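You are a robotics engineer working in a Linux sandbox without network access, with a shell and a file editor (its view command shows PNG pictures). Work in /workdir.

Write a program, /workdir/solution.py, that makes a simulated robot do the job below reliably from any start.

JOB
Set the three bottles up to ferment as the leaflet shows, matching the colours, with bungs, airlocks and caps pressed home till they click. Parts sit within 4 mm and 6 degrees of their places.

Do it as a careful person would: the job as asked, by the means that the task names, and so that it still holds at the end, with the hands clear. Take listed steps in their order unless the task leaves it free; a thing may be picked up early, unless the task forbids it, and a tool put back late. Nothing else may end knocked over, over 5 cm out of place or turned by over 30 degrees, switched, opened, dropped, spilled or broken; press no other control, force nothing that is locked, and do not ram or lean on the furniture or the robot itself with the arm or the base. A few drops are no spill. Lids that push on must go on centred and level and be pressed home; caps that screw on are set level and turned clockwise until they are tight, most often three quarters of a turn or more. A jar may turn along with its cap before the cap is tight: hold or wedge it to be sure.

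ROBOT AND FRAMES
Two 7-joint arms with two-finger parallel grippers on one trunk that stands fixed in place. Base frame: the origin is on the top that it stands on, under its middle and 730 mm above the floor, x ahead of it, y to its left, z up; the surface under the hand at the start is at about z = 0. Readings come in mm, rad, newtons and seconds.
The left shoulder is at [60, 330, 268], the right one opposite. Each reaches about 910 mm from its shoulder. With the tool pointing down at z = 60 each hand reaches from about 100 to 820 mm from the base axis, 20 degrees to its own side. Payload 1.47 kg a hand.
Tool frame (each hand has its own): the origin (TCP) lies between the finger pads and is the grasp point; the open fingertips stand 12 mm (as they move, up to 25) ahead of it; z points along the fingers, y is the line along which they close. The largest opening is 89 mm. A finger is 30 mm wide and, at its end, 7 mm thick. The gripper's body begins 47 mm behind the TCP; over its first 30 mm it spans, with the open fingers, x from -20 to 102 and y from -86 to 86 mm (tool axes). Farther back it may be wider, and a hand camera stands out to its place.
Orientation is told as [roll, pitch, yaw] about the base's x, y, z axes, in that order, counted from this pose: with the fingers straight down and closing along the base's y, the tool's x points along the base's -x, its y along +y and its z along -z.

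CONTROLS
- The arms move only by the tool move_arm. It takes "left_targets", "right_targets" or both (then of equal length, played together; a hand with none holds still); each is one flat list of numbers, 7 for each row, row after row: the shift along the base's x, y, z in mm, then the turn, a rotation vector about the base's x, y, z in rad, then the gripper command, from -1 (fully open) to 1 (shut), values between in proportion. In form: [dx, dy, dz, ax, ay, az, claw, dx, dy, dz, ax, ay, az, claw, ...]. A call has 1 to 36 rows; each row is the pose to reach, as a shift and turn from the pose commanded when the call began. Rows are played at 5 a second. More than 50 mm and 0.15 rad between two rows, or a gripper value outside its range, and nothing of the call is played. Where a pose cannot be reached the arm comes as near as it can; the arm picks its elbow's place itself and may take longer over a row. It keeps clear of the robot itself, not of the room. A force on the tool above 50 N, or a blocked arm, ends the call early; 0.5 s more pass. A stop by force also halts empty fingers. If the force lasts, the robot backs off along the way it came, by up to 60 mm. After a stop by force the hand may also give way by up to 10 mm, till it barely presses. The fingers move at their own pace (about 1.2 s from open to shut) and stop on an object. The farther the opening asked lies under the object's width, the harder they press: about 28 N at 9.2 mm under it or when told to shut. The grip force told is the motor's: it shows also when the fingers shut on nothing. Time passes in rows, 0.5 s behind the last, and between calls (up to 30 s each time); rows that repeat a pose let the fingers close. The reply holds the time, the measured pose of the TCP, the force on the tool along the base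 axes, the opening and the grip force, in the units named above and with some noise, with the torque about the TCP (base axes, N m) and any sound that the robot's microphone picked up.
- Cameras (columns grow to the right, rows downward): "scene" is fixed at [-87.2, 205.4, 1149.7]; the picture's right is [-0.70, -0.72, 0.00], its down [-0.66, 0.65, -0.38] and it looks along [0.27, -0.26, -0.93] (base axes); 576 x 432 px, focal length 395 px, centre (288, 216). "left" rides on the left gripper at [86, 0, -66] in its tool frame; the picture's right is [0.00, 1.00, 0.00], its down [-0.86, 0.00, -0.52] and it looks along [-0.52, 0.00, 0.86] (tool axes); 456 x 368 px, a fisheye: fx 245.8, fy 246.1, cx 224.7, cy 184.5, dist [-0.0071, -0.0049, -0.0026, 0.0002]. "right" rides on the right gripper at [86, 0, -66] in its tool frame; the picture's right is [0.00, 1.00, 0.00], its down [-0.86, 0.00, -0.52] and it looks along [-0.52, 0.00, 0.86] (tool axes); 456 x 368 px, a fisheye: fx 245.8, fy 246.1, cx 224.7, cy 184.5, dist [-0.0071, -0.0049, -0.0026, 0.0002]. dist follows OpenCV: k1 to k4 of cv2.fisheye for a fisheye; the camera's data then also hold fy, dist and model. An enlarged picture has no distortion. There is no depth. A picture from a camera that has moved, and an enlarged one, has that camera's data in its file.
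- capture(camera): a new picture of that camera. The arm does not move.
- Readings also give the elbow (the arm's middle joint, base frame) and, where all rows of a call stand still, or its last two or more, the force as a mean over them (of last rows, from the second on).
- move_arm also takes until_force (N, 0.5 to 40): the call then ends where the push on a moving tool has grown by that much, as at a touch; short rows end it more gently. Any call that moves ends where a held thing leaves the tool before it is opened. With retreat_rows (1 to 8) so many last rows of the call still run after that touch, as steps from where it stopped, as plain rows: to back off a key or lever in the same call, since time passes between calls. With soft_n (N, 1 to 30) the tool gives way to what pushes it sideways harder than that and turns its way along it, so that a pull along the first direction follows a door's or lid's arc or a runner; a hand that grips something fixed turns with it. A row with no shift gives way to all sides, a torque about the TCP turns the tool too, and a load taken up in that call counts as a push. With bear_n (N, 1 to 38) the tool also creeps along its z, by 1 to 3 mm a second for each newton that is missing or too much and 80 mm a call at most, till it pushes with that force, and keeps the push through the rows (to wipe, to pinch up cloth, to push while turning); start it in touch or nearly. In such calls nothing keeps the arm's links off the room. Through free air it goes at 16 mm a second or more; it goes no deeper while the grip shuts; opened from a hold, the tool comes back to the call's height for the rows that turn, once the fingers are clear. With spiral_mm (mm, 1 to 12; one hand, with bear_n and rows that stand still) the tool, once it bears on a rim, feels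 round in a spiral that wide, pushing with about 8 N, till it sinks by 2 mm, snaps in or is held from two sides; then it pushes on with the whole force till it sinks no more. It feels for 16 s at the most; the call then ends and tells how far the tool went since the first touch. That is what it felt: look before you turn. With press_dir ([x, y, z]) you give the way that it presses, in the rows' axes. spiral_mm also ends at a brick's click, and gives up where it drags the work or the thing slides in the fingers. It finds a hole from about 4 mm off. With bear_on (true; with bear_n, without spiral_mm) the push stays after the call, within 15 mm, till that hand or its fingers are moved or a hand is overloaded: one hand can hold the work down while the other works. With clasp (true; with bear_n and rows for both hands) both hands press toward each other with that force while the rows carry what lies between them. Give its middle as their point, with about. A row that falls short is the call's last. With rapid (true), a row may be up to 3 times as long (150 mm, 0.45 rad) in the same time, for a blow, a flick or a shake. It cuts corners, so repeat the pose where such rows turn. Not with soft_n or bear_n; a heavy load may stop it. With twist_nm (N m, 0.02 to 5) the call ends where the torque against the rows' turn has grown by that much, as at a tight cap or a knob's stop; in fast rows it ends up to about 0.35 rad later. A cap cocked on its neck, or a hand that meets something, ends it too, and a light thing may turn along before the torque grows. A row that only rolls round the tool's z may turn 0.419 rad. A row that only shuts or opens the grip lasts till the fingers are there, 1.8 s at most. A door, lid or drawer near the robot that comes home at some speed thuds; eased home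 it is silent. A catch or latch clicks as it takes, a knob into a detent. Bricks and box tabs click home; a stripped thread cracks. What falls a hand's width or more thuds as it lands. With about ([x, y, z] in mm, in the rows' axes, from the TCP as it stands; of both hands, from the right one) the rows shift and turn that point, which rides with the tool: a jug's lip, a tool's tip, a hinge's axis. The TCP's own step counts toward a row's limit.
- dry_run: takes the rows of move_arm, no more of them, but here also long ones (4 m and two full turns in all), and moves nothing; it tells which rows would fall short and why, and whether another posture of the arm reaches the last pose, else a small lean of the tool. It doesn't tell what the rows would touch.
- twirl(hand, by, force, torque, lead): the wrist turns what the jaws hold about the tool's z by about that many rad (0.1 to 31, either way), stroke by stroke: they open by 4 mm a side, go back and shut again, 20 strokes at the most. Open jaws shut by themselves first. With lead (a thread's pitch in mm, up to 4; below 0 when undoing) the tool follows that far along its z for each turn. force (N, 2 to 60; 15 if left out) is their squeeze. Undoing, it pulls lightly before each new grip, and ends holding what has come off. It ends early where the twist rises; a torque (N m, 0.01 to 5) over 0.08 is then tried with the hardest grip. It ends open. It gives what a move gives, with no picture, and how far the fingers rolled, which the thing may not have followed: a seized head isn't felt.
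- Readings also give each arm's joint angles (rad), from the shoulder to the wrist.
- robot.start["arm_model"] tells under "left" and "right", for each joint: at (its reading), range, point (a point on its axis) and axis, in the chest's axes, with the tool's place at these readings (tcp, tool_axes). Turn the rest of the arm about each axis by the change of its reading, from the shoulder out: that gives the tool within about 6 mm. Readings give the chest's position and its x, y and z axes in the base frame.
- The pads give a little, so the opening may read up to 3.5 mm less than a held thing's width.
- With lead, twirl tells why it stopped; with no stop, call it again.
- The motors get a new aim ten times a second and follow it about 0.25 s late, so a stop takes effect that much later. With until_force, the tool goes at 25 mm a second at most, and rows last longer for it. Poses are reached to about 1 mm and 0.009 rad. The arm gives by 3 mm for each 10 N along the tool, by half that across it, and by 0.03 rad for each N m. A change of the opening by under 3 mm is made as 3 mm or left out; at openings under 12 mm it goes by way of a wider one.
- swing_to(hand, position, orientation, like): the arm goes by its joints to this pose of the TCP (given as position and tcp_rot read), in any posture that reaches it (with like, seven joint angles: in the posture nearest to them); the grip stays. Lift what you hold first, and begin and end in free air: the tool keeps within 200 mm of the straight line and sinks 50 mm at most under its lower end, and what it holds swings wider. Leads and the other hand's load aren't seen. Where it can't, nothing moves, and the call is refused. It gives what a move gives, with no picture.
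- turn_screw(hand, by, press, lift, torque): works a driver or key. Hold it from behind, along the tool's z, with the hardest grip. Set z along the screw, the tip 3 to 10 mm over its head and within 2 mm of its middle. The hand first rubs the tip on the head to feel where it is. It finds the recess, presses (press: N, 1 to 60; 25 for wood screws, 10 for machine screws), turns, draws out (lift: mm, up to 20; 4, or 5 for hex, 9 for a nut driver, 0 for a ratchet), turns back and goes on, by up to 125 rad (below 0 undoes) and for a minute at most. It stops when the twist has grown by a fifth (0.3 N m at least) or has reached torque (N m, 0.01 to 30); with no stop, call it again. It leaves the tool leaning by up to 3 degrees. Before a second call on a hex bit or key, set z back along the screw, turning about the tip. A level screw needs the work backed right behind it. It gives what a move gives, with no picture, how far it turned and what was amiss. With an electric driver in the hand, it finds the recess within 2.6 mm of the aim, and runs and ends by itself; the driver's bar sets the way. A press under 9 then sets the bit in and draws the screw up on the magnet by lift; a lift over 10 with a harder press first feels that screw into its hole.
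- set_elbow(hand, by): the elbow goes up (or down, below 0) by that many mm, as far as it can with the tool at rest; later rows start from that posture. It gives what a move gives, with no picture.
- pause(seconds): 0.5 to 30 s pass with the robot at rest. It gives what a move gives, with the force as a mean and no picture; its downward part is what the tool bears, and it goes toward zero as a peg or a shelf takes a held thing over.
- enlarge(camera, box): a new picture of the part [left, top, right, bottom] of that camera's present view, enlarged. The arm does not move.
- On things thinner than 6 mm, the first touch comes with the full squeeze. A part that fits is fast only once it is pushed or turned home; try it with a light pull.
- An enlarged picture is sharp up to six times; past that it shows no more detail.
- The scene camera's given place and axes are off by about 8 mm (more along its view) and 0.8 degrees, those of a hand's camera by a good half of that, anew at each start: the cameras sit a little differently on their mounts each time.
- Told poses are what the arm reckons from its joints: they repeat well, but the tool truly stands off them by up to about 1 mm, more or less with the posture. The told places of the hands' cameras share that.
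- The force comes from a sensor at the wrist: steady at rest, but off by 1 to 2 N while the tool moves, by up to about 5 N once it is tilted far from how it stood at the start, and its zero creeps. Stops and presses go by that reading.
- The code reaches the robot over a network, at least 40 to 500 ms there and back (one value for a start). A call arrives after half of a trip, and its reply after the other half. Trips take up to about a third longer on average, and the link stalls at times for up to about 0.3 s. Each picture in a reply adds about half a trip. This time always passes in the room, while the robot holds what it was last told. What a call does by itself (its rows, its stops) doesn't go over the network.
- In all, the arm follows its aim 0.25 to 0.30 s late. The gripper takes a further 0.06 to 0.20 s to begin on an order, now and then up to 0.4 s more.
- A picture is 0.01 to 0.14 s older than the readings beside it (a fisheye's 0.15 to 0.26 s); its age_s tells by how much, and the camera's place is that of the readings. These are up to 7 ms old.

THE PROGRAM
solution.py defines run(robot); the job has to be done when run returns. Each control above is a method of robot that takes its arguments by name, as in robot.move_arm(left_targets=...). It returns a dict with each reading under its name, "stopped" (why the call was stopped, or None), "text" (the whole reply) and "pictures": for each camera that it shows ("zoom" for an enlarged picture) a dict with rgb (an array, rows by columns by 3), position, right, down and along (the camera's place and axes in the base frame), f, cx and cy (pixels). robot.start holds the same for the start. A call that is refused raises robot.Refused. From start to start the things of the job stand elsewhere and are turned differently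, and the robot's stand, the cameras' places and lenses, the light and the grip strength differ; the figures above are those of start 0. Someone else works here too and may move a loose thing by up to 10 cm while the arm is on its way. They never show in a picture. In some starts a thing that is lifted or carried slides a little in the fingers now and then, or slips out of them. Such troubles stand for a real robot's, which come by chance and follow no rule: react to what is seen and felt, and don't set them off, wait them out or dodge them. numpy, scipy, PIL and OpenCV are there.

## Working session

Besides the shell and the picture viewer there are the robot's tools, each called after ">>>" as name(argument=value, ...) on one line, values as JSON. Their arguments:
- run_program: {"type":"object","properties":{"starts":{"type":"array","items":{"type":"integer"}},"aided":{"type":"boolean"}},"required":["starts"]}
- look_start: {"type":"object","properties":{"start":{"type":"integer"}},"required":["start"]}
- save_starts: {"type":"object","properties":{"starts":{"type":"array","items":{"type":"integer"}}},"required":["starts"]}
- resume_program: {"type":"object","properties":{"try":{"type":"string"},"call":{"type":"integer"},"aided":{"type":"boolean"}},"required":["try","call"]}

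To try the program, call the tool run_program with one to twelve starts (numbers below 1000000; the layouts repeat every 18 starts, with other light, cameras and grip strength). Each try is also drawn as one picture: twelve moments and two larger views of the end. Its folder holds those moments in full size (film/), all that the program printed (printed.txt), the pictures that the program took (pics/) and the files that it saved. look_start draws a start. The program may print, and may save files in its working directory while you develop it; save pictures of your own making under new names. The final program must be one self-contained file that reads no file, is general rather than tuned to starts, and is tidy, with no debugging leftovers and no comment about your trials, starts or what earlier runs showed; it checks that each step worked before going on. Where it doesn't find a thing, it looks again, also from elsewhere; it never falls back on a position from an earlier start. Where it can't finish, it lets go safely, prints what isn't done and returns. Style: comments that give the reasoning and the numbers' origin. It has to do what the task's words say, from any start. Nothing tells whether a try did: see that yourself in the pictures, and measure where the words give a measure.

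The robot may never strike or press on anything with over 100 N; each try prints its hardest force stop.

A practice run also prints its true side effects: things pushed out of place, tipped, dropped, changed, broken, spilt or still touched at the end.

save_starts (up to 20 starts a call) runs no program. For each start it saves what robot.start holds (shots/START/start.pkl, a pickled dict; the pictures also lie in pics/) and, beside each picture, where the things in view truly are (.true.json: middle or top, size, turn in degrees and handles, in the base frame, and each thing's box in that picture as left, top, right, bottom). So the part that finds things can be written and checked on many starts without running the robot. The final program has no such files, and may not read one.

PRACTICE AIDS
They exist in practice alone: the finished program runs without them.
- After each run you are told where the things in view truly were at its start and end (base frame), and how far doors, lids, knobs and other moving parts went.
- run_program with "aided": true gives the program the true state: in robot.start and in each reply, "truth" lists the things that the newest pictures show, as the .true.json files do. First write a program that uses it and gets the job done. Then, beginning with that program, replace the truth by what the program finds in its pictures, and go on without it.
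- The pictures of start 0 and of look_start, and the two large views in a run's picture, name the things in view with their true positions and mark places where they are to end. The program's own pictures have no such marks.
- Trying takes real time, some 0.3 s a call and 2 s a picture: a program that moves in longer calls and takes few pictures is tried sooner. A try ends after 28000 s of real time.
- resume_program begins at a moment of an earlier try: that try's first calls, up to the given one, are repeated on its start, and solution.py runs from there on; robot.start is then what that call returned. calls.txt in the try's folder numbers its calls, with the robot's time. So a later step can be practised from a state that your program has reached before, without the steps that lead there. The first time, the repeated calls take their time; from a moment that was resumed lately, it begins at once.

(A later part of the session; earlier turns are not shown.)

```bash
cd /workdir && cat src/c_view.py src/d_arm.py
```

```text
# ---------------------------------------------------------------------------- pictures

# Hue, its spread (degrees) and the least saturation of each colour, once the picture has
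# been divided by the grey of the bare top.
HUES = {"purple": (288, 22, 0.25), "yellow": (46, 9, 0.5), "green": (116, 24, 0.25),
        "red": (6, 8, 0.3), "blue": (209, 14, 0.25), "wood": (24, 8, 0.35),
        "plum": (338, 22, 0.15), "cider": (40, 7, 0.35), "gooseberry": (79, 14, 0.28)}
FAR = 1e4
COARSE = 4  # pixels to a cell of a picture's map of what hides what


def ramp(value, low, high):
    return np.clip((value - low) / (high - low), 0, 1)


def sample(image, pixels):
    """An image's values at many places, interpolated."""
    flat = np.float32(pixels).reshape(-1, 2)
    padded = np.zeros((-(-len(flat) // 1024) * 1024 or 1024, 2), np.float32)
    padded[:len(flat)] = flat
    out = cv2.remap(image, padded.reshape(-1, 1024, 2), None, cv2.INTER_LINEAR,
                    borderMode=cv2.BORDER_REPLICATE)
    return out.reshape(len(padded), -1)[:len(flat)].reshape(pixels.shape[:-1] + image.shape[2:])


class View:
    """A picture of a hand's camera (a fisheye) or an enlarged part of one (a pinhole)."""

    def __init__(self, picture, arm, robot_balls=None):
        self.rgb, self.arm, self.robot_balls = picture["rgb"], arm, robot_balls
        self.size = np.array(self.rgb.shape[1::-1])
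        self.told_place = np.array(picture["position"], float)
        u, _, vt = np.linalg.svd(np.array([picture[k] for k in ("right", "down", "along")]).T)
        self.told_axes = u @ vt
        self.focal = np.array([picture["f"], picture.get("fy", picture["f"])])
        self.centre = np.array([picture["cx"], picture["cy"]]) - 0.5
        self.bend = [*picture["dist"][::-1], 1] if picture.get("model") == "fisheye" else None
        self.maps, self.depth = {}, None
        self.remount(arm.mount)

    def remount(self, mount):
        self.eye = self.told_place + self.told_axes @ mount[:3]
        self.axes = self.told_axes @ turn(mount[3:])

    def project(self, points):
        seen = (points - self.eye) @ self.axes
        if self.bend is None:
            return self.centre + self.focal * seen[..., :2] / np.maximum(seen[..., 2:], 1e-3)
        out = np.maximum(np.hypot(seen[..., :1], seen[..., 1:2]), 1e-9)
        angle = np.minimum(np.arctan2(out, seen[..., 2:]), 1.5)  # far outside the picture
        return self.centre + self.focal * seen[..., :2] / out * angle * np.polyval(self.bend,
                                                                                   angle ** 2)

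    def holds(self, pixels, border=0):
        return ((pixels >= border) & (pixels <= self.size - 1 - border)).all(-1)

    @property
    def image(self):
        """The picture with the bare top at 1, which takes out the light's level and cast."""
        if "image" not in self.maps:
            self.maps["image"] = cv2.GaussianBlur(np.float32(self.rgb / self.arm.grey), (0, 0), 0.8)
        return self.maps["image"]

    def cue(self, name):
        """How much each pixel looks like this, from 0 to 1."""
        if name not in self.maps:
            hue, saturation, value = cv2.split(cv2.cvtColor(self.image, cv2.COLOR_RGB2HSV))
            if name == "light":
                self.maps[name] = self.image.min(2)
            elif name == "white":
                lightness = value / self.top_light(saturation, value)
                self.maps[name] = ramp(lightness, 1.05, 1.3) * ramp(saturation, 0.36, 0.2)
            else:
                middle, spread, least = HUES[name]
                off = np.abs((hue - middle + 180) % 360 - 180)
                self.maps[name] = (ramp(off, 1.4 * spread, 0.8 * spread)
                                   * ramp(saturation, 0.6 * least, 1.2 * least))
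        return self.maps[name]

    def top_light(self, saturation, value):
        """The brightness of the bare top round each pixel; it varies by a third over the top."""
        saturation, value = saturation[::COARSE, ::COARSE], value[::COARSE, ::COARSE]
        blur = min(50 * self.focal[0] / self.eye[2] / COARSE, 40)  # 50 mm on the top
        bare = np.float32((saturation < 0.14) & (value > 0.6) & (self.depth > FAR / 2))
        light = value
        for _ in range(4):  # white things count less in each round
            light = ((cv2.GaussianBlur(np.minimum(value, 1.08 * light) * bare, (0, 0), blur) + 0.002)
                     / (cv2.GaussianBlur(bare, (0, 0), blur) + 0.002))
        return cv2.resize(light, tuple(self.size))

    def rays(self):
        """The direction of each cell of COARSE pixels."""
        cells = np.dstack(np.meshgrid(*[np.arange(0, n, COARSE) for n in self.size]))
        flat = (cells - self.centre) / self.focal
        out = np.maximum(np.linalg.norm(flat, axis=2, keepdims=True), 1e-9)
        angle = np.arctan(out) if self.bend is None else out / np.polyval(self.bend, out ** 2)
        return np.dstack([flat / out * np.sin(angle), np.cos(angle)]) @ self.axes.T

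    def screen(self, balls, boxes=()):
        """Note how far each ray gets before it meets the robot or one of these things."""
        rays = np.float32(self.rays())
        balls = np.vstack([self.robot_balls, *balls])
        offsets, radii = balls[:, :3] - self.eye, balls[:, 3] + np.minimum(balls[:, 4], 6)
        distances = np.linalg.norm(offsets, axis=1)
        self.depth = np.full(rays.shape[:2], FAR, np.float32)
        self.maps.pop("white", None)
        for offset, radius, distance in zip(np.float32(offsets), radii, distances):
            if distance > radius + 18:  # nearer ones are the camera's own housing
                self.depth[(rays @ offset > np.sqrt(distance ** 2 - radius ** 2))
                           & (self.depth > distance)] = distance
        for box in boxes:
            start, way = (self.eye - box.centre) @ box.axes, rays @ box.axes + 1e-9
            sides = np.stack([(-start - box.half) / way, (-start + box.half) / way])
            near, far = sides.min(0).max(2), sides.max(0).min(2)
            self.depth = np.float32(np.where((near < far) & (near > 0),
                                             np.minimum(near, self.depth), self.depth))
        if self.bend is not None:  # the fisheye's corners are black
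            self.depth[rays @ self.axes[:, 2] < np.cos(58 * DEGREE)] = 0

    def shows(self, points, pixels, beyond=0):
        """Which points lie in the picture with nothing before them, nor so far beyond."""
        shown = self.holds(pixels, 4)
        if self.depth is not None:
            column, row = np.int32(pixels[shown] / COARSE + 0.5).T
            distance = np.linalg.norm(points[shown] - self.eye, axis=-1)
            shown[shown] = self.depth[row, column] > distance + beyond
        return shown

    def edges(self, points, normals, cue, reach):
        """Look for an edge within reach (mm) across each point of an outline.

        Gives the edge's pixel, the picture's direction across it divided by the pixels per
        mm, and a weight from 0 (no edge) to 1.
        """
        pixels = self.project(points)
        tangents = unit(np.cross(normals, points - self.eye))
        along = unit(self.project(points + 0.1 * tangents) - pixels)
        across = along[:, ::-1] * [1, -1]
        scale = np.sum((self.project(points + 0.1 * normals) - pixels) * across, 1) * 10
        across, scale = across * np.sign(scale)[:, None], np.maximum(np.abs(scale), 1e-3)
        half = int(np.ceil(reach * np.median(scale))) + 4
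        offsets = np.arange(-half, half + 1)
        line = pixels[:, None] + across[:, None] * offsets[:, None]
        colours = sum(sample(self.image, line + along[:, None] * a) for a in (-1.5, 0, 1.5)) / 3
        strength = np.linalg.norm(colours[:, 4:-2] - colours[:, 2:-4], axis=2)
        if cue == "white":
            light = colours.min(2)
            strength = np.maximum(light[:, 2:-4] - light[:, 4:-2], 0)
        elif cue == "glass":
            strength = strength * 2.5
        else:  # a change of colour counts only where the thing's own colour ends
            own = sample(self.cue(cue), line)
            strength = strength * np.maximum(own[:, :-6] - own[:, 6:], 0)
        offsets = offsets[3:-3]
        best = np.argmax(strength * np.exp(-(offsets / half) ** 2), 1).clip(1, len(offsets) - 2)
        left, peak, right = (strength[np.arange(len(points)), best + k] for k in (-1, 0, 1))
        fine = np.clip((left - right) / np.minimum(2 * (left - 2 * peak + right), -1e-9), -0.5, 0.5)
        return (pixels + across * (offsets[best] + fine)[:, None], across / scale[:, None],
                np.minimum(peak / 0.08, 1))


def top_grey(views):
    """The colour of the bare top: the median over the middle of the work place."""
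    x, y = grid(np.arange(150, 600, 10), np.arange(-350, 550, 10))
    colours = []
    for view in views:
        pixels = view.project(np.column_stack([x, y, 0 * x]))
        colours.append(sample(view.rgb, pixels[view.holds(pixels, 40)]))
    return np.median(np.vstack(colours), 0)


def adjust(misses, weights, state, spread, tolerance):
    """One robust Gauss-Newton step; the state is drawn to 0 with the given spreads."""
    miss = misses(state)
    slope = np.column_stack([(misses(state + 1e-3 * step) - miss) * 1e3
                             for step in np.diag(spread)])
    change = np.zeros(len(state))
    for _ in range(6):
        weight = weights / (1 + ((miss + slope @ change) / tolerance) ** 2) ** 2
        change = np.linalg.solve(slope.T @ (slope * weight[:, None]) + np.eye(len(state)),
                                 -slope.T @ (weight * miss) - state / spread)
    return state + change * spread


def sight_outline(part, view, reach, cue=None):
    """The part's outline in its own frame, and the edges that the view shows along it."""
    axes = axes_round(part.axis)
    gap = max(1.5, 1.5 * np.linalg.norm(view.eye - part.middle) / view.focal[0])
    points, normals = part.kind.shape.outline((view.eye - part.origin) @ axes, gap)
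    points, normals = part.origin + points @ axes.T, normals @ axes.T
    shown = view.shows(points, view.project(points))
    if shown.sum() < 5:
        return None
    return (points[shown], *view.edges(points[shown], normals[shown], cue or part.kind.rim, reach))


def fit(part, views, shift, twist=0.0, reaches=(4, 2, 1), cue=None, axes=np.eye(3)):
    """Move a part so that its outline lies on the edges in the views.

    shift (mm) and twist (rad) tell how far off it may be along and round the given axes.
    Gives the part, and the share of its outline that lies on an edge.
    """
    spread = np.concatenate([np.ones(3) * shift, np.ones(3) * twist]) + 1e-6
    state, middle = np.zeros(6), part.middle

    def misses(state):
        rotation, centre = turn(axes @ state[3:]), middle + axes @ state[:3]
        return np.concatenate([np.sum((view.project(centre + arms @ rotation.T) - pixels) * across, 1)
                               for view, arms, pixels, across, _ in seen])

    for reach in reaches:
        now, seen = part.moved(axes @ state[:3], axes @ state[3:]), []
        for view in views:
            if sighting := sight_outline(now, view, reach, cue):
                seen.append((view, (sighting[0] - now.middle) @ turn(axes @ state[3:]), *sighting[1:]))
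        if not seen:
            return part, 0.0
        weights = np.concatenate([s[-1] for s in seen])
        # Half a pixel is as near as an edge can be told; the model's own error is 0.3 mm.
        pixel = np.linalg.norm(np.vstack([s[3] for s in seen]), axis=1)
        state = adjust(misses, weights, state, spread, np.maximum(0.3 + pixel / 2, reach / 3))
    support = np.mean(weights / (1 + (misses(state) / (0.6 + pixel / 2)) ** 4))
    return part.moved(axes @ state[:3], axes @ state[3:]), support


def fit_mount(views, ring):
    """Fit the camera's mount and a ring's place to views from several sides and heights.

    Gives the mount, and the median distance of the edges from the outline.
    """
    start = views[0].arm.mount

    def misses(state):
        for view in views:
            view.remount(start + state[:6])
        return np.concatenate([np.sum((view.project(points + state[6:]) - pixels) * across, 1)
                               for view, points, pixels, across, _ in seen])

    spread = np.array([5] * 3 + [DEGREE] * 3 + [8, 8, 0.01])
    state = np.zeros(len(spread))
    for reach in (10, 8, 6, 4, 3, 2, 1, 1):
        seen = []
        for view in views:
            view.remount(start + state[:6])
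            if sighting := sight_outline(ring.moved(state[6:]), view, reach):
                seen.append((view, sighting[0] - state[6:], *sighting[1:]))
        weights = np.concatenate([s[-1] for s in seen])
        state = adjust(misses, weights, state, spread, max(0.25, reach / 4))
    return start + state[:6], np.median(np.abs(misses(state))[weights > 0.5])


# ---------------------------------------------------------------------------- the arms

FULL_OPENING = 89.0
REST_AXES = np.diag([-1.0, 1.0, -1.0])  # the tool's axes at roll = pitch = yaw = 0


def fingertip(opening):
    """How far the tips stand ahead of the TCP: 12 when open, more as the 55 mm links swing."""
    return np.sqrt(55 ** 2 - (opening / 2 - 9) ** 2) - 30


def balls_in_box(low, high, radius, margin):
    """Balls (x, y, z, radius, margin) that fill the skin of a box."""
    spans = [np.linspace(a + radius, b - radius, int(np.ceil((b - a) / radius / 1.6 - 0.25)))
             if b - a > 2 * radius else np.array([(a + b) / 2]) for a, b in zip(low, high)]
    centres = np.column_stack(grid(*spans))
    skin = ((centres == centres.min(0)) | (centres == centres.max(0))).any(1)
    return [(*centre, radius, margin) for centre in centres[skin]]


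def balls_on_line(start, end, radius, margin):
    count = int(np.linalg.norm(np.subtract(end, start)) / radius) + 2
    return [(*centre, radius, margin) for centre in np.linspace(start, end, count)]


# The margin that each ball wants round it grows with the distance from the fingertips,
# as does the error of its place. Housing, plug, camera and wrist, in the tool frame:
HAND_BODY = np.array(
    balls_in_box((-21, -50, -110), (30, 50, -47), 13, 7)
    + balls_in_box((-34, -46, -150), (36, 46, -100), 17, 8)
    + balls_in_box((-56, -17, -116), (-30, 17, -79), 10, 7)
    + balls_on_line((0, 0, -160), (0, 0, -255), 43, 10))
HAND_CAMERA = np.array(
    balls_in_box((76, -15, -89), (106, 15, -55), 10, 6)
    + balls_on_line((40, 0, -112), (85, 0, -85), 11, 6))


def finger_balls(opening):
    """Both fingers: a plate 30 wide and 7 thick, a boss behind it, and the links."""
    y, z = opening / 2, fingertip(opening)
    one = np.array(
        balls_in_box((-15, y, z - 37), (15, y + 7, z), 3.5, 1)
        + balls_on_line((0, y + 7, z - 16), (0, y + 9, z - 40), 7, 1.5)
        + balls_on_line((0, y + 16, z - 42), (0, y + 38, z - 74), 11, 4))
    return np.vstack([one, one * [1, -1, 1, 1, 1]])


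def hand_balls(opening):
    return np.vstack([finger_balls(opening), HAND_BODY, HAND_CAMERA])


def carried(balls, position, axes):
    """Balls of the tool frame at many poses: an array (pose, ball, 5)."""
    out = np.repeat(balls[None], len(position), 0)
    out[..., :3] = position[:, None] + balls[:, :3] @ np.swapaxes(axes, 1, 2)
    return out


class Chain:
    """The kinematics of one arm, from the model that the robot tells, for many postures."""

    def __init__(self, start, hand):
        model = start["arm_model"][hand]
        chest, axes = np.array(start["chest position"]), np.array(start["chest axes"])
        self.zero = np.array(model["at"])
        self.limits = np.array(model["range"])
        self.points = chest + np.array(model["point"]) @ axes
        self.directions = unit(np.array(model["axis"]) @ axes)
        self.tcp = chest + np.array(model["tcp"]) @ axes
        self.axes = (np.array(model["tool_axes"]) @ axes).T
        self.shoulder = self.points[0]
        self.foot = self.shoulder * [1, 1, 0]

    def forward(self, q):
        """TCP, tool axes, and each joint's point and direction."""
        rotation, shift = np.tile(np.eye(3), (len(q), 1, 1)), np.zeros((len(q), 3))
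        points, directions = [], []
        for point, direction, angle in zip(self.points, self.directions, (q - self.zero).T):
            points.append(rotation @ point + shift)
            directions.append(rotation @ direction)
            rotation = rotation @ turn(angle[:, None] * direction)
            shift = points[-1] - rotation @ point
        return (rotation @ self.tcp + shift, rotation @ self.axes,
                np.stack(points, 1), np.stack(directions, 1))

    def _improve(self, q, position, axes, free, spin):
        """One damped least-squares step; 300 mm of shift count as much as 1 rad."""
        tcp, now, points, directions = self.forward(q)
        rolls, z = directions, now[:, None, :, 2]
        if spin:
            miss = turn_between(now, axes)
        else:
            miss = np.cross(now[..., 2], axes[..., 2])
            rolls = directions - z * np.sum(directions * z, -1, keepdims=True)
        miss = np.hstack([(position - tcp) / 300, miss])
        slope = np.concatenate([np.cross(directions, tcp[:, None] - points) / 300, rolls], 2)
        slope = slope * np.array(free)[:, None]
        gram = np.swapaxes(slope, 1, 2) @ slope + 3e-4 * np.eye(6)
        step = (slope @ np.linalg.solve(gram, miss[..., None]))[..., 0]
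        step /= np.maximum(1, np.abs(step).max(1, keepdims=True) / 0.4)
        return q + step, np.linalg.norm(miss, axis=1) < 0.005

    def solve(self, position, axes):
        """The postures with the elbow straight up (third joint at 0), and which are valid."""
        wrist = position - 250 * axes[..., 2] - self.shoulder
        q = np.tile([0.0, 0.0, 0.0, 2.0, 0.0, 1.1, 0.0], (len(position), 1))
        q[:, 0] = heading_of(wrist) * np.sign(self.directions[0, 2])
        for _ in range(18):
            q, reached = self._improve(q, position, axes, [1, 1, 0, 1, 1, 1, 0], False)
        _, now, _, directions = self.forward(q)
        q[:, 6] = np.sum(turn_between(now, axes) * directions[:, 6], 1)
        q[:, 4] = wrap(q[:, 4])
        return q, reached & self.allows(q)

    def follow(self, q, position, axes):
        """The postures after a short straight move: the arm changes its joints least."""
        for _ in range(5):
            q, reached = self._improve(q, position, axes, [1] * 7, True)
        return q, reached & self.allows(q)

    def allows(self, q):
        """Clear of the joints' limits, and of full stretch, which the elbow has at 0.35 rad."""
        inside = (q > self.limits[:, 0] + 0.1) & (q < self.limits[:, 1] - 0.1)
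        return inside.all(1) & (q[:, 3] > 0.7)

    def strain(self, q):
        """A cost for postures near those bounds, where corrections may no longer fit in."""
        slack = np.minimum(q - self.limits[:, 0], self.limits[:, 1] - q).min(1)
        return 6 * np.maximum(0.45 - slack, 0) + 6 * np.maximum(1.2 - q[:, 3], 0)

    def link_balls(self, q):
        """Upper arm, forearm and wrist: an array (posture, ball, 5).

        The links are about 46 mm in radius, and step aside at the shoulder, the elbow and
        the wrist, along those joints' axes.
        """
        _, _, points, directions = self.forward(q)
        mirror = np.sign(self.directions[0, 2])
        shoulder, top, elbow, wrist, flange = (points[:, i] for i in (0, 2, 3, 4, 6))
        upper, fore = directions[:, 2] * mirror, directions[:, 4] * mirror
        aside = [directions[:, i] * mirror * step for i, step in ((1, 85), (3, -80), (5, -68))]
        corners = [shoulder, shoulder + aside[0], shoulder + aside[0] + 110 * upper,
                   top - 130 * upper, top - 40 * upper, elbow, elbow + aside[1],
                   wrist - 280 * fore + aside[1], wrist - 260 * fore, wrist - 180 * fore,
                   wrist - 110 * fore, wrist - 70 * fore + aside[2], wrist + aside[2], wrist,
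                   flange]
        centres = [c for a, b in zip(corners, corners[1:]) for c in (a, (a + b) / 2)]
        return np.dstack([np.stack(centres, 1), np.tile([48.0, 12.0], (len(q), len(centres), 1))])


class Link:
    """The robot, with its last readings and the sounds heard since they were last cleared."""

    def __init__(self, robot):
        self.robot, self.readings, self.sounds = robot, dict(robot.start), []

    def call(self, control, **arguments):
        try:
            reply = getattr(self.robot, control)(**arguments)
        except self.robot.Refused as refusal:
            raise Mishap(f"{control} was refused: {refusal}") from None
        self.readings.update(reply)
        if reply.get("heard"):
            self.sounds.append(str(reply["heard"]))
        return reply

    def clicked(self):
        return any(word in sound for sound in self.sounds for word in ("snap", "click"))


class Arm:
    """One arm with its hand and camera.

    Rows count from the commanded pose, round which the measured one plays by 0.6 mm, so
    the commanded pose is kept here.
    """

    def __init__(self, link, name):
        self.link, self.name = link, name
        self.chain = Chain(link.robot.start, name)
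        self.position, self.axes = self.measured()
        self.asked_opening = FULL_OPENING
        self.mount = np.zeros(6)  # the camera's error: shift and turn in its own axes
        self.grey = None          # the colour of the bare top in this camera
        self.load = None          # the part in the fingers, in the tool frame
        self.parked = None        # the posture in which it waits for the other arm
        self.way_out = None       # the height from which it has come down to a place
        self.still = False
        self.first_picture, self.first_pose = link.robot.start["pictures"][name], self.measured()

    def reading(self, key):
        return np.array(self.link.readings[f"{self.name}_{key}"], float)

    @property
    def posture(self):
        return self.reading("joint angles")

    @property
    def opening(self):
        return float(self.reading("width"))

    def measured(self):
        rotation = Rotation.from_euler("xyz", self.reading("tcp_rot")).as_matrix()
        return self.reading("position"), rotation @ REST_AXES

    def carried(self):
        """The load in the base frame."""
        return self.load.out_of(*self.measured())

    def camera(self):
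        """The data that a picture taken now would come with."""
        (position, axes), (first_position, first_axes) = self.measured(), self.first_pose
        rotation, first = axes @ first_axes.T, self.first_picture
        return {**first, **{key: rotation @ first[key] for key in ("right", "down", "along")},
                "position": position + rotation @ (first["position"] - first_position)}

    def rows(self, position, axes, step, hold):
        shift, twist = position - self.position, turn_between(self.axes, axes)
        count = int(max(np.linalg.norm(shift) / step, np.linalg.norm(twist) / 0.13)) + 1
        claw = float(np.clip(1 - 2 * self.asked_opening / FULL_OPENING, -1, 1))
        shares = [(i + 1) / count for i in range(count)] + [1] * hold
        return [float(v) for share in shares for v in (*shift * share, *twist * share, claw)]

    def move(self, position, axes=None, step=40, hold=0, until_force=None):
        """Go straight to a pose. Tells whether the way was cut short."""
        axes = self.axes if axes is None else axes
        step = max(step, np.linalg.norm(position - self.position) / 32)  # 36 rows at most
        arguments = {f"{self.name}_targets": self.rows(position, axes, step, hold)}
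        if until_force:
            arguments["until_force"] = until_force
        stopped = self.arrive(self.link.call("move_arm", **arguments), position, axes)
        self.still = hold > 1 and not stopped
        return stopped

    def arrive(self, reply, position, axes):
        """A stop sets the commanded pose to where the tool got."""
        self.position, self.axes = self.measured() if reply["stopped"] else (position, axes)
        self.still = False
        return bool(reply["stopped"])

    def settle(self):
        """Let the arm be still for longer than a picture's age."""
        if not self.still:
            self.move(self.position, hold=0)
            self.still = True

    def set_opening(self, opening):
        if opening != self.asked_opening:
            self.asked_opening = opening
            self.move(self.position)

    def swing(self, q):
        """Go to a posture by the joints, which leaves no doubt about elbow and wrist."""
        position, axes = (a[0] for a in self.chain.forward(q[None])[:2])
        angles = Rotation.from_matrix(axes @ REST_AXES).as_euler("xyz")
        reply = self.link.call("swing_to", hand=self.name, position=position.tolist(),
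                               orientation=angles.tolist(), like=q.tolist())
        return self.arrive(reply, position, axes)

    def balls(self):
        """The whole arm as it stands, without its load."""
        position, axes = self.measured()
        hand = carried(hand_balls(self.opening), position[None], axes[None])
        return np.vstack([hand[0], self.chain.link_balls(self.posture[None])[0]])
```

```bash
cd /workdir && cat src/e_world.py src/f_find.py
```

```text
# ---------------------------------------------------------------------------- clearance

ROOMY = 30.0  # more clearance than this is of no further use


@dataclass
class Box:
    centre: np.ndarray
    half: tuple
    axes: np.ndarray = field(default_factory=lambda: np.eye(3))

    def distance(self, points):
        out = np.abs((points - self.centre) @ self.axes) - self.half
        deepest = np.maximum(np.maximum(out[..., 0], out[..., 1]), out[..., 2])
        return length(np.maximum(out, 0)) + np.minimum(deepest, 0)


@dataclass
class Drum:
    """A cylinder, or with a bore a tube."""
    centre: np.ndarray
    axis: np.ndarray
    radius: float
    half: float
    bore: float = -np.inf

    def distance(self, points):
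        offset = points - self.centre
        along = offset @ self.axis
        out = np.sqrt(np.maximum(length(offset) ** 2 - along ** 2, 0))
        out, along = np.maximum(out - self.radius, self.bore - out), np.abs(along) - self.half
        return np.where((out > 0) & (along > 0), np.sqrt(out ** 2 + along ** 2), np.maximum(out, along))


@dataclass
class Ball:
    centre: np.ndarray
    radius: float

    def distance(self, points):
        return length(points - self.centre) - self.radius


def column(place, radius, low, high, bore=-np.inf):
    return Drum(np.array([place[0], place[1], (low + high) / 2]), UP, radius, (high - low) / 2, bore)


def slab(top):
    """Everything under a height."""
    return Box(UP * (top - 500), (5000, 5000, 500))


def drums_of(parts):
    return [Drum(part.at((low + high) / 2), part.axis, radius, (high - low) / 2)
            for part in parts for radius, low, high in part.kind.drums]


def clearance(balls, obstacles):
    """For each pose of an array (pose, ball, 5), the least room beyond the wanted margins."""
    room = np.full(len(balls), ROOMY)
    for first in range(0, balls.shape[1], 26):  # neighbours are ruled out together
        bunch = balls[:, first:first + 26]
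        centres, need = bunch[..., :3], bunch[..., 3] + bunch[..., 4]
        middle = centres.mean(1)
        extent = (length(centres - middle[:, None]) + need).max(1)
        for obstacle in obstacles:
            near = obstacle.distance(middle) - extent < room
            if near.any():
                room[near] = np.minimum(room[near],
                                        (obstacle.distance(centres[near]) - need[near]).min(1))
    return room


def robot_obstacles(arm, other, posture):
    """What of the robot is in an arm's way: mast, feet, and the other arm in this posture."""
    out = [Box(np.array([-30, 0, 75]), (75, 50, 75)), Box(np.array([-75, 0, 450]), (75, 40, 450))]
    for foot in (arm.chain.foot, other.chain.foot):
        out += [column(foot, 64, 0, 12), column(foot, 48, 0, 315)]
    hand = carried(np.array([(0, 0, -30, 90, 0), (70, 0, -75, 45, 0), (0, 0, -130, 65, 0),
                             (0, 0, -210, 50, 0)]), *other.chain.forward(posture[None])[:2])
    links = other.chain.link_balls(posture[None])
    return out + [Ball(ball[:3], ball[3] + 10) for ball in np.hstack([hand, links])[0]]


def room_at(arm, q, balls, obstacles):
    """The clearance of the hand, given as balls, and of the links at some postures."""
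    position, axes, _, _ = arm.chain.forward(q)
    links = arm.chain.link_balls(q)[:, 9:]  # from the elbow on: the rest rises from the foot
    return np.minimum(clearance(carried(balls, position, axes), obstacles),
                      clearance(links, obstacles))


def polar_of(chain, q):
    """A posture as radius, bearing, height, heading against the bearing, and tilt."""
    position, axes = (a[0] for a in chain.forward(q[None])[:2])
    offset = position - chain.foot
    heading, tilt = heading_and_tilt(axes)
    bearing = heading_of(offset)
    return np.array([np.hypot(*offset[:2]), bearing, offset[2], wrap(heading - bearing), tilt])


def solve_polar(chain, rows):
    radius, bearing, height, heading, tilt = np.atleast_2d(rows).T
    position = chain.foot + level(bearing) * radius[:, None] + np.outer(height, UP)
    return chain.solve(position, tool_axes(bearing + heading, tilt))


def route(arm, goal, obstacles):
    """Postures that take the arm to the goal posture clear of the obstacles, or None.

    The way leads round the arm's own foot, and higher and nearer to it if it has to. The
    heading never passes 180 degrees against the bearing, where the last joint ends.
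    """
    chain, start = arm.chain, arm.posture
    balls = hand_balls(max(arm.opening, arm.asked_opening))
    if arm.load:
        balls = np.vstack([balls, arm.load.balls(5)])
    upright = arm.load is not None and arm.load.kind.family == "bottle"
    ends = polar_of(chain, start), polar_of(chain, goal)
    wanted = min(15, *(room_at(arm, np.array([start, goal]), balls, obstacles) - 4))
    ways = [[]]
    for height, farthest in ((0, 900), (330, 560), (400, 520), (470, 470), (540, 400)):
        for keep in (1,) if upright else (1, 0):
            raised = [np.array([np.clip(r, 240, farthest), bearing, max(z, height),
                                np.clip(heading, -2.6, 2.6), tilt * keep])
                      for r, bearing, z, heading, tilt in ends]
            ways += [raised[:1], raised[1:], raised]
    best, best_room = None, min(wanted, 0) - 3
    for way in ways:
        rows = []
        for a, b in zip([ends[0]] + way, way + [ends[1]]):
            # Short legs stay near the straight line, and keep a bottle in a tilted hand level.
            rolls = abs(b[3] - a[3]) * (upright and max(abs(a[4]), abs(b[4])) > 0.1)
            legs = int(max(abs(b[1] - a[1]) / 0.9, rolls / 0.8)) + 1
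            rows += list(np.linspace(a, b, legs + 1)[1:])
        stops, valid = solve_polar(chain, rows)
        if not valid[:-1].all():
            continue
        stops[-1] = goal
        passed = np.vstack([np.linspace(a, b, int(np.abs(b - a).max() / 0.06) + 2)
                            for a, b in zip([start, *stops], stops)])
        if upright and (chain.forward(passed)[1] @ arm.load.axis)[:, 2].min() < np.cos(20 * DEGREE):
            continue
        room = room_at(arm, passed, balls, obstacles).min()
        if room > best_room:
            best, best_room = stops, room
        if room >= wanted:
            break
    return best


# ---------------------------------------------------------------------------- finding

CELL = 3.0  # of the plan views, which cover all of the top that a hand can reach
PLAN_X, PLAN_Y = np.arange(-30, 800, CELL), np.arange(-780, 810, CELL)


def plane(xs, ys, height):
    x, y = np.meshgrid(xs, ys, indexing="ij")
    return np.dstack([x, y, np.full(x.shape, float(height))])


def stencil(reach, height=0):
    """The points of a square patch of a plan view round (0, 0)."""
    offsets = np.arange(-int(reach / CELL), int(reach / CELL) + 1) * CELL
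    return plane(offsets, offsets, height)


def mean_under(image, mask):
    return cv2.filter2D(image, -1, np.float32(mask / mask.sum()))


def best_cell(score, height=0.0):
    i, j = np.unravel_index(score.argmax(), score.shape)
    return score[i, j], np.array([PLAN_X[i], PLAN_Y[j], height])


class Plans:
    """Plan views: the mean of a cue over all pictures at each point of a level plane.

    A point inside a thing has the thing's colour from every side; a point that only lies
    before or behind it in one picture has not. Pixels of known things have no say.
    """

    def __init__(self, views):
        self.views, self.sights, self.maps = views, {}, {}

    def __call__(self, cue, height):
        height = 4 * round(height / 4)
        if height not in self.sights:
            points, self.sights[height] = plane(PLAN_X, PLAN_Y, height), []
            for view in self.views:
                # Beyond 55 degrees from the vertical too much stands in the way.
                steep = np.linalg.norm((points - view.eye)[..., :2], axis=2) < 1.4 * view.eye[2]
                pixels = view.project(points[steep])
                shown = view.shows(points[steep], pixels, 1000)
                steep[steep] = shown
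                self.sights[height].append((steep, np.float16(pixels[shown])))
        if (cue, height) not in self.maps:
            total, count = np.zeros((2, len(PLAN_X), len(PLAN_Y)), np.float32)
            for view, (shown, pixels) in zip(self.views, self.sights[height]):
                total[shown] += sample(view.cue(cue), pixels)
                count += shown
            self.maps[cue, height] = total / (count + 0.3)
        return self.maps[cue, height]


def find_rings(plans):
    """The three rings, as the best row of their colours at the tray's pitch."""
    band = np.abs(np.linalg.norm(stencil(45), axis=2) - 35) < 5
    purple, yellow, green = (mean_under(plans(colour, TRAY_TOP + 20), band) for colour in COLOURS)
    rows = []
    for step in level(np.arange(0, 360, 2) * DEGREE) * RING_PITCH:
        cells = np.round(step[:2] / CELL).astype(int)
        row = np.roll(purple, cells, (0, 1)) * yellow * np.roll(green, -cells, (0, 1))
        rows.append((*best_cell(row, TRAY_TOP + 1), step))
    score, middle, step = max(rows, key=lambda row: row[0])
    if score < 0.1 ** 3:
        raise Mishap("the tray's rings are not to be seen")
    return [Part(kind, middle + step * k) for kind, k in zip(RINGS, (-1, 0, 1))]


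def find_rectangle(image, half, headings, counted, allowed=1):
    """Middle and axes of the rectangle whose border stands out best in a plan view."""
    points, found = stencil(np.hypot(*half) + 15), []
    for heading in headings * DEGREE:
        axes = turn(UP * heading)
        distance = Box(np.zeros(3), (*half, 100), axes).distance(points)
        border = (np.abs(distance) < 12) & counted(points @ axes)
        score = mean_under(image, border & (distance < 0)) - mean_under(image, border & (distance > 0))
        found.append((*best_cell(score * allowed), axes))
    return max(found, key=lambda f: f[0])


class Bench:
    """What stands fixed: the top with its walls, the tray, the rack and the leaflet."""

    def __init__(self, rings, feet):
        self.rings, self.feet = rings, feet
        self.middle = rings[1].origin * [1, 1, 0]
        self.axes = turn(UP * (heading_of(rings[0].origin - rings[2].origin) - np.pi / 2))
        self.socket = Part(SOCKET, self.on_tray(0, -171, SOCKET_TOP))
        self.tray = Box(self.on_tray(0, -16, 9), (55, 180, 9), self.axes)
        # The tray is screwed to the top, whose far edge meets a wall; a second wall stands
        # 170 beyond its right edge.
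        self.top = Box(self.middle + [-45, 0, 0], (445, 700, 500))
        self.walls = [Box(self.middle + [900, 0, 0], (500, 3000, 3000)),
                      Box(self.middle + [0, -1370, 0], (3000, 500, 3000))]
        self.rack, self.pegs, self.leaflet = None, [], []

    def on_tray(self, *offset):
        return self.middle + self.axes @ offset

    def find_leaflet(self, plans):
        """An A3 board that leans back by 30 degrees on a base 193 deep; its foot shows."""
        ahead = plane(PLAN_X, PLAN_Y, 0)[..., 0] - self.middle[0]
        score, middle, axes = find_rectangle(plans("light", 8), (96, 210), np.arange(-30, 31, 1.5),
                                             lambda points: points[..., 0] < -60,
                                             (ahead > 165) & (ahead < 340))
        if score < 0.15:
            raise Mishap("the leaflet is not to be seen")
        lean = turn([0, 30 * DEGREE, 0])
        board = Part(LEAFLET, middle + axes @ [-96, 0, 7], axes @ lean[:, 2])
        board, _ = fit(board, plans.views, (8, 15, 0), (0, 0, 0.03), (24, 16, 8, 4, 2))
        axes = turn(UP * heading_of(board.axis))
        middle = board.origin + axes @ [96, 0, -7]
        self.leaflet = [Box(board.middle + axes @ lean @ [3, 0, 0], (4, 211, 150), axes @ lean),
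                        Box(middle + UP * 4, (97, 211, 4), axes),
                        Box(middle + axes @ [45, 0, 100], (50, 200, 100), axes)]
        return score

    def find_rack(self, plans):
        """A board 220 by 70 by 12 with four pegs, 26 wide and 38 high, at a pitch of 55."""
        image = plans("wood", 12) * (self.tray.distance(plane(PLAN_X, PLAN_Y, 12)) > 3)
        score, middle, axes = find_rectangle(image, (35, 110), np.arange(-90, 90, 2),
                                             lambda points: True)
        if score < 0.25:
            raise Mishap("the rack is not to be seen")
        self.rack = Box(middle + UP * 6, (36, 111, 6), axes)
        self.pegs = [middle + axes[:, 1] * y + UP * 12 for y in (-90, -30, 30, 90)]
        return score

    def free(self, points):
        """Which points of the top a loose part's middle can be over."""
        taken = [self.leaflet[1], Box(np.array([-30, 0, 0]), (60, 40, 9)),
                 *(column(foot, 62, -9, 9) for foot in self.feet)]
        return (self.top.distance(points) < -15) & np.all([t.distance(points) > 8 for t in taken], 0)

    def floor(self, point):
        """The height of what a thing at this place would stand on."""
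        for board in (self.tray, self.rack):
            if board.distance(np.append(point[:2], board.centre[2])) < 0:
                return 2 * board.centre[2]
        return 0.0

    def obstacles(self):
        return [slab(0), *self.walls, *self.leaflet, self.tray, self.rack,
                *drums_of([self.socket]),
                *(column(ring.origin, 38, 0, TRAY_TOP + 26, 32) for ring in self.rings),
                *(column(peg, 14, 0, 38) for peg in self.pegs)]


def resting(kind, axis, floor):
    """A part with this axis whose middle is over (0, 0) and that rests on this height."""
    shape = kind.shape
    height = shape.length / 2 if abs(axis[2]) > 0.5 else shape.radius
    return Part(kind, UP * (floor + height) - axis * shape.length / 2, axis)


def likeness(plans, part):
    """For each cell, how well the plan views show such a part there, and bare ground round it."""
    low, high = part.kind.showy
    showy = [replace(drum) for drum, (_, start, end) in zip(drums_of([part]), part.kind.drums)
             if start < high and end > low]
    heights = {round(part.at(low + share * (high - low))[2]) for share in (0.25, 0.5, 0.75)}
    scores = []
    for height in heights:
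        points = stencil(part.kind.shape.radius + abs(part.axis[:2]).max() * 80 + 15, height)
        distance = np.min([drum.distance(points) for drum in showy], 0)
        image = plans(part.kind.cue, height)
        scores.append(mean_under(image, distance < max(-2.5, distance.min() + 1))
                      - 0.7 * mean_under(image, (distance > 5) & (distance < 13)))
    return np.mean(scores, 0)


def freedom(part):
    """How far off a roughly known part may be: shifts, and turns round the base's axes."""
    if part.kind in (AIRLOCK, THERMOMETER) and not stands(part):  # these may lean on something
        return (5, 5, 3), (0.1, 0.1, 0.2)
    return (5, 5, 0.3), (0, 0, 0.2)


def nearest_views(views, part, count):
    """The views that show most of the part largest."""
    points = part.balls(0)[:, :3]

    def worth(view):
        shown = view.shows(points, view.project(points)).mean()
        return shown ** 2 * view.focal[0] / np.linalg.norm(view.eye - part.middle)
    return sorted(views, key=worth, reverse=True)[:count]


def find_parts(plans, bench, kind, count, known=()):
    """Up to count parts of a kind, the surest first."""
    floors = (0, 12) if kind is THERMOMETER else (0, TRAY_TOP)
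    ways = []  # groups of ways to rest, of which each group's best is tried at a place
    for floor in floors:
        ways.append([resting(kind, UP, floor)])
        if kind.family in ("bung", "airlock"):
            ways.append([resting(kind, -UP, floor)])
        if kind.family != "bottle":
            steps = 36 if kind in (AIRLOCK, THERMOMETER) else 8
            ways.append([resting(kind, level(h), floor) for h in np.arange(steps) * 2 * np.pi / steps])
    groups = []
    for group in ways:
        scores = np.array([likeness(plans, part) for part in group])
        groups.append((group, scores.max(0), scores.argmax(0)))
    points = plane(PLAN_X, PLAN_Y, 0)
    free = bench.free(points)
    found = []
    for attempt in range(count + 5):
        score, place = best_cell(np.max([scores for _, scores, _ in groups], 0) * free)
        sure = [support for _, support in found if support > 0.55]
        if score < 0.15 or len(sure) >= count:
            break
        near = np.linalg.norm(points - place, axis=2) < 20
        trials = []
        for group, scores, which in groups:
            own_score, own_place = best_cell(scores * near * free)
            if own_score > 0.6 * score:
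                part = group[which.flat[(scores * near * free).argmax()]].moved(own_place)
                trials += [part, flipped(part)] if len(group) > 1 else [part]
        fits = [fit(part, nearest_views(plans.views, part, 5), *freedom(part)) for part in trials]
        part, support = max(fits, key=lambda f: f[1] * plausibility(f[0], bench))
        if not any(overlap(part, other) for other in [*known, *(p for p, _ in found)]):
            found.append((part, support))
            flat = part.moved(-UP * part.middle[2])
            free &= np.min([drum.distance(points) for drum in drums_of([flat])], 0) > 6
        free &= np.linalg.norm(points - place, axis=2) > 12
    return [part for part, support in sorted(found, key=lambda f: -f[1])[:count] if support > 0.3]


def confirm(part, views, reaches):
    """Measure a part anew near its last place. Tells whether it is there."""
    found, support = fit(part, views, *freedom(part), reaches)
    if support > 0.3:
        part.origin, part.axis = found.origin, found.axis
    return support > 0.3


def flipped(part):
    """The part the other way round, with its thickest stretch where it was."""
    _, low, high = max(part.kind.drums, key=lambda drum: drum[0] * (drum[2] - drum[1]))
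    return Part(part.kind, part.at(low + high), -part.axis)


def plausibility(part, bench):
    """Less than 1 for a part that would stand in the air or in a board, or on its head."""
    gap = part.heights[0] - bench.floor(part.middle)
    aloft = gap < -5 or gap > (20 if part.kind in (AIRLOCK, THERMOMETER) else 4)
    return (0.7 if aloft else 1) * (0.95 if part.axis[2] < -0.5 else 1)


def overlap(a, b):
    """Whether two parts lie in each other by more than the error of a first sight."""
    return clearance(a.balls(-9)[None], drums_of([b]))[0] < 0
```

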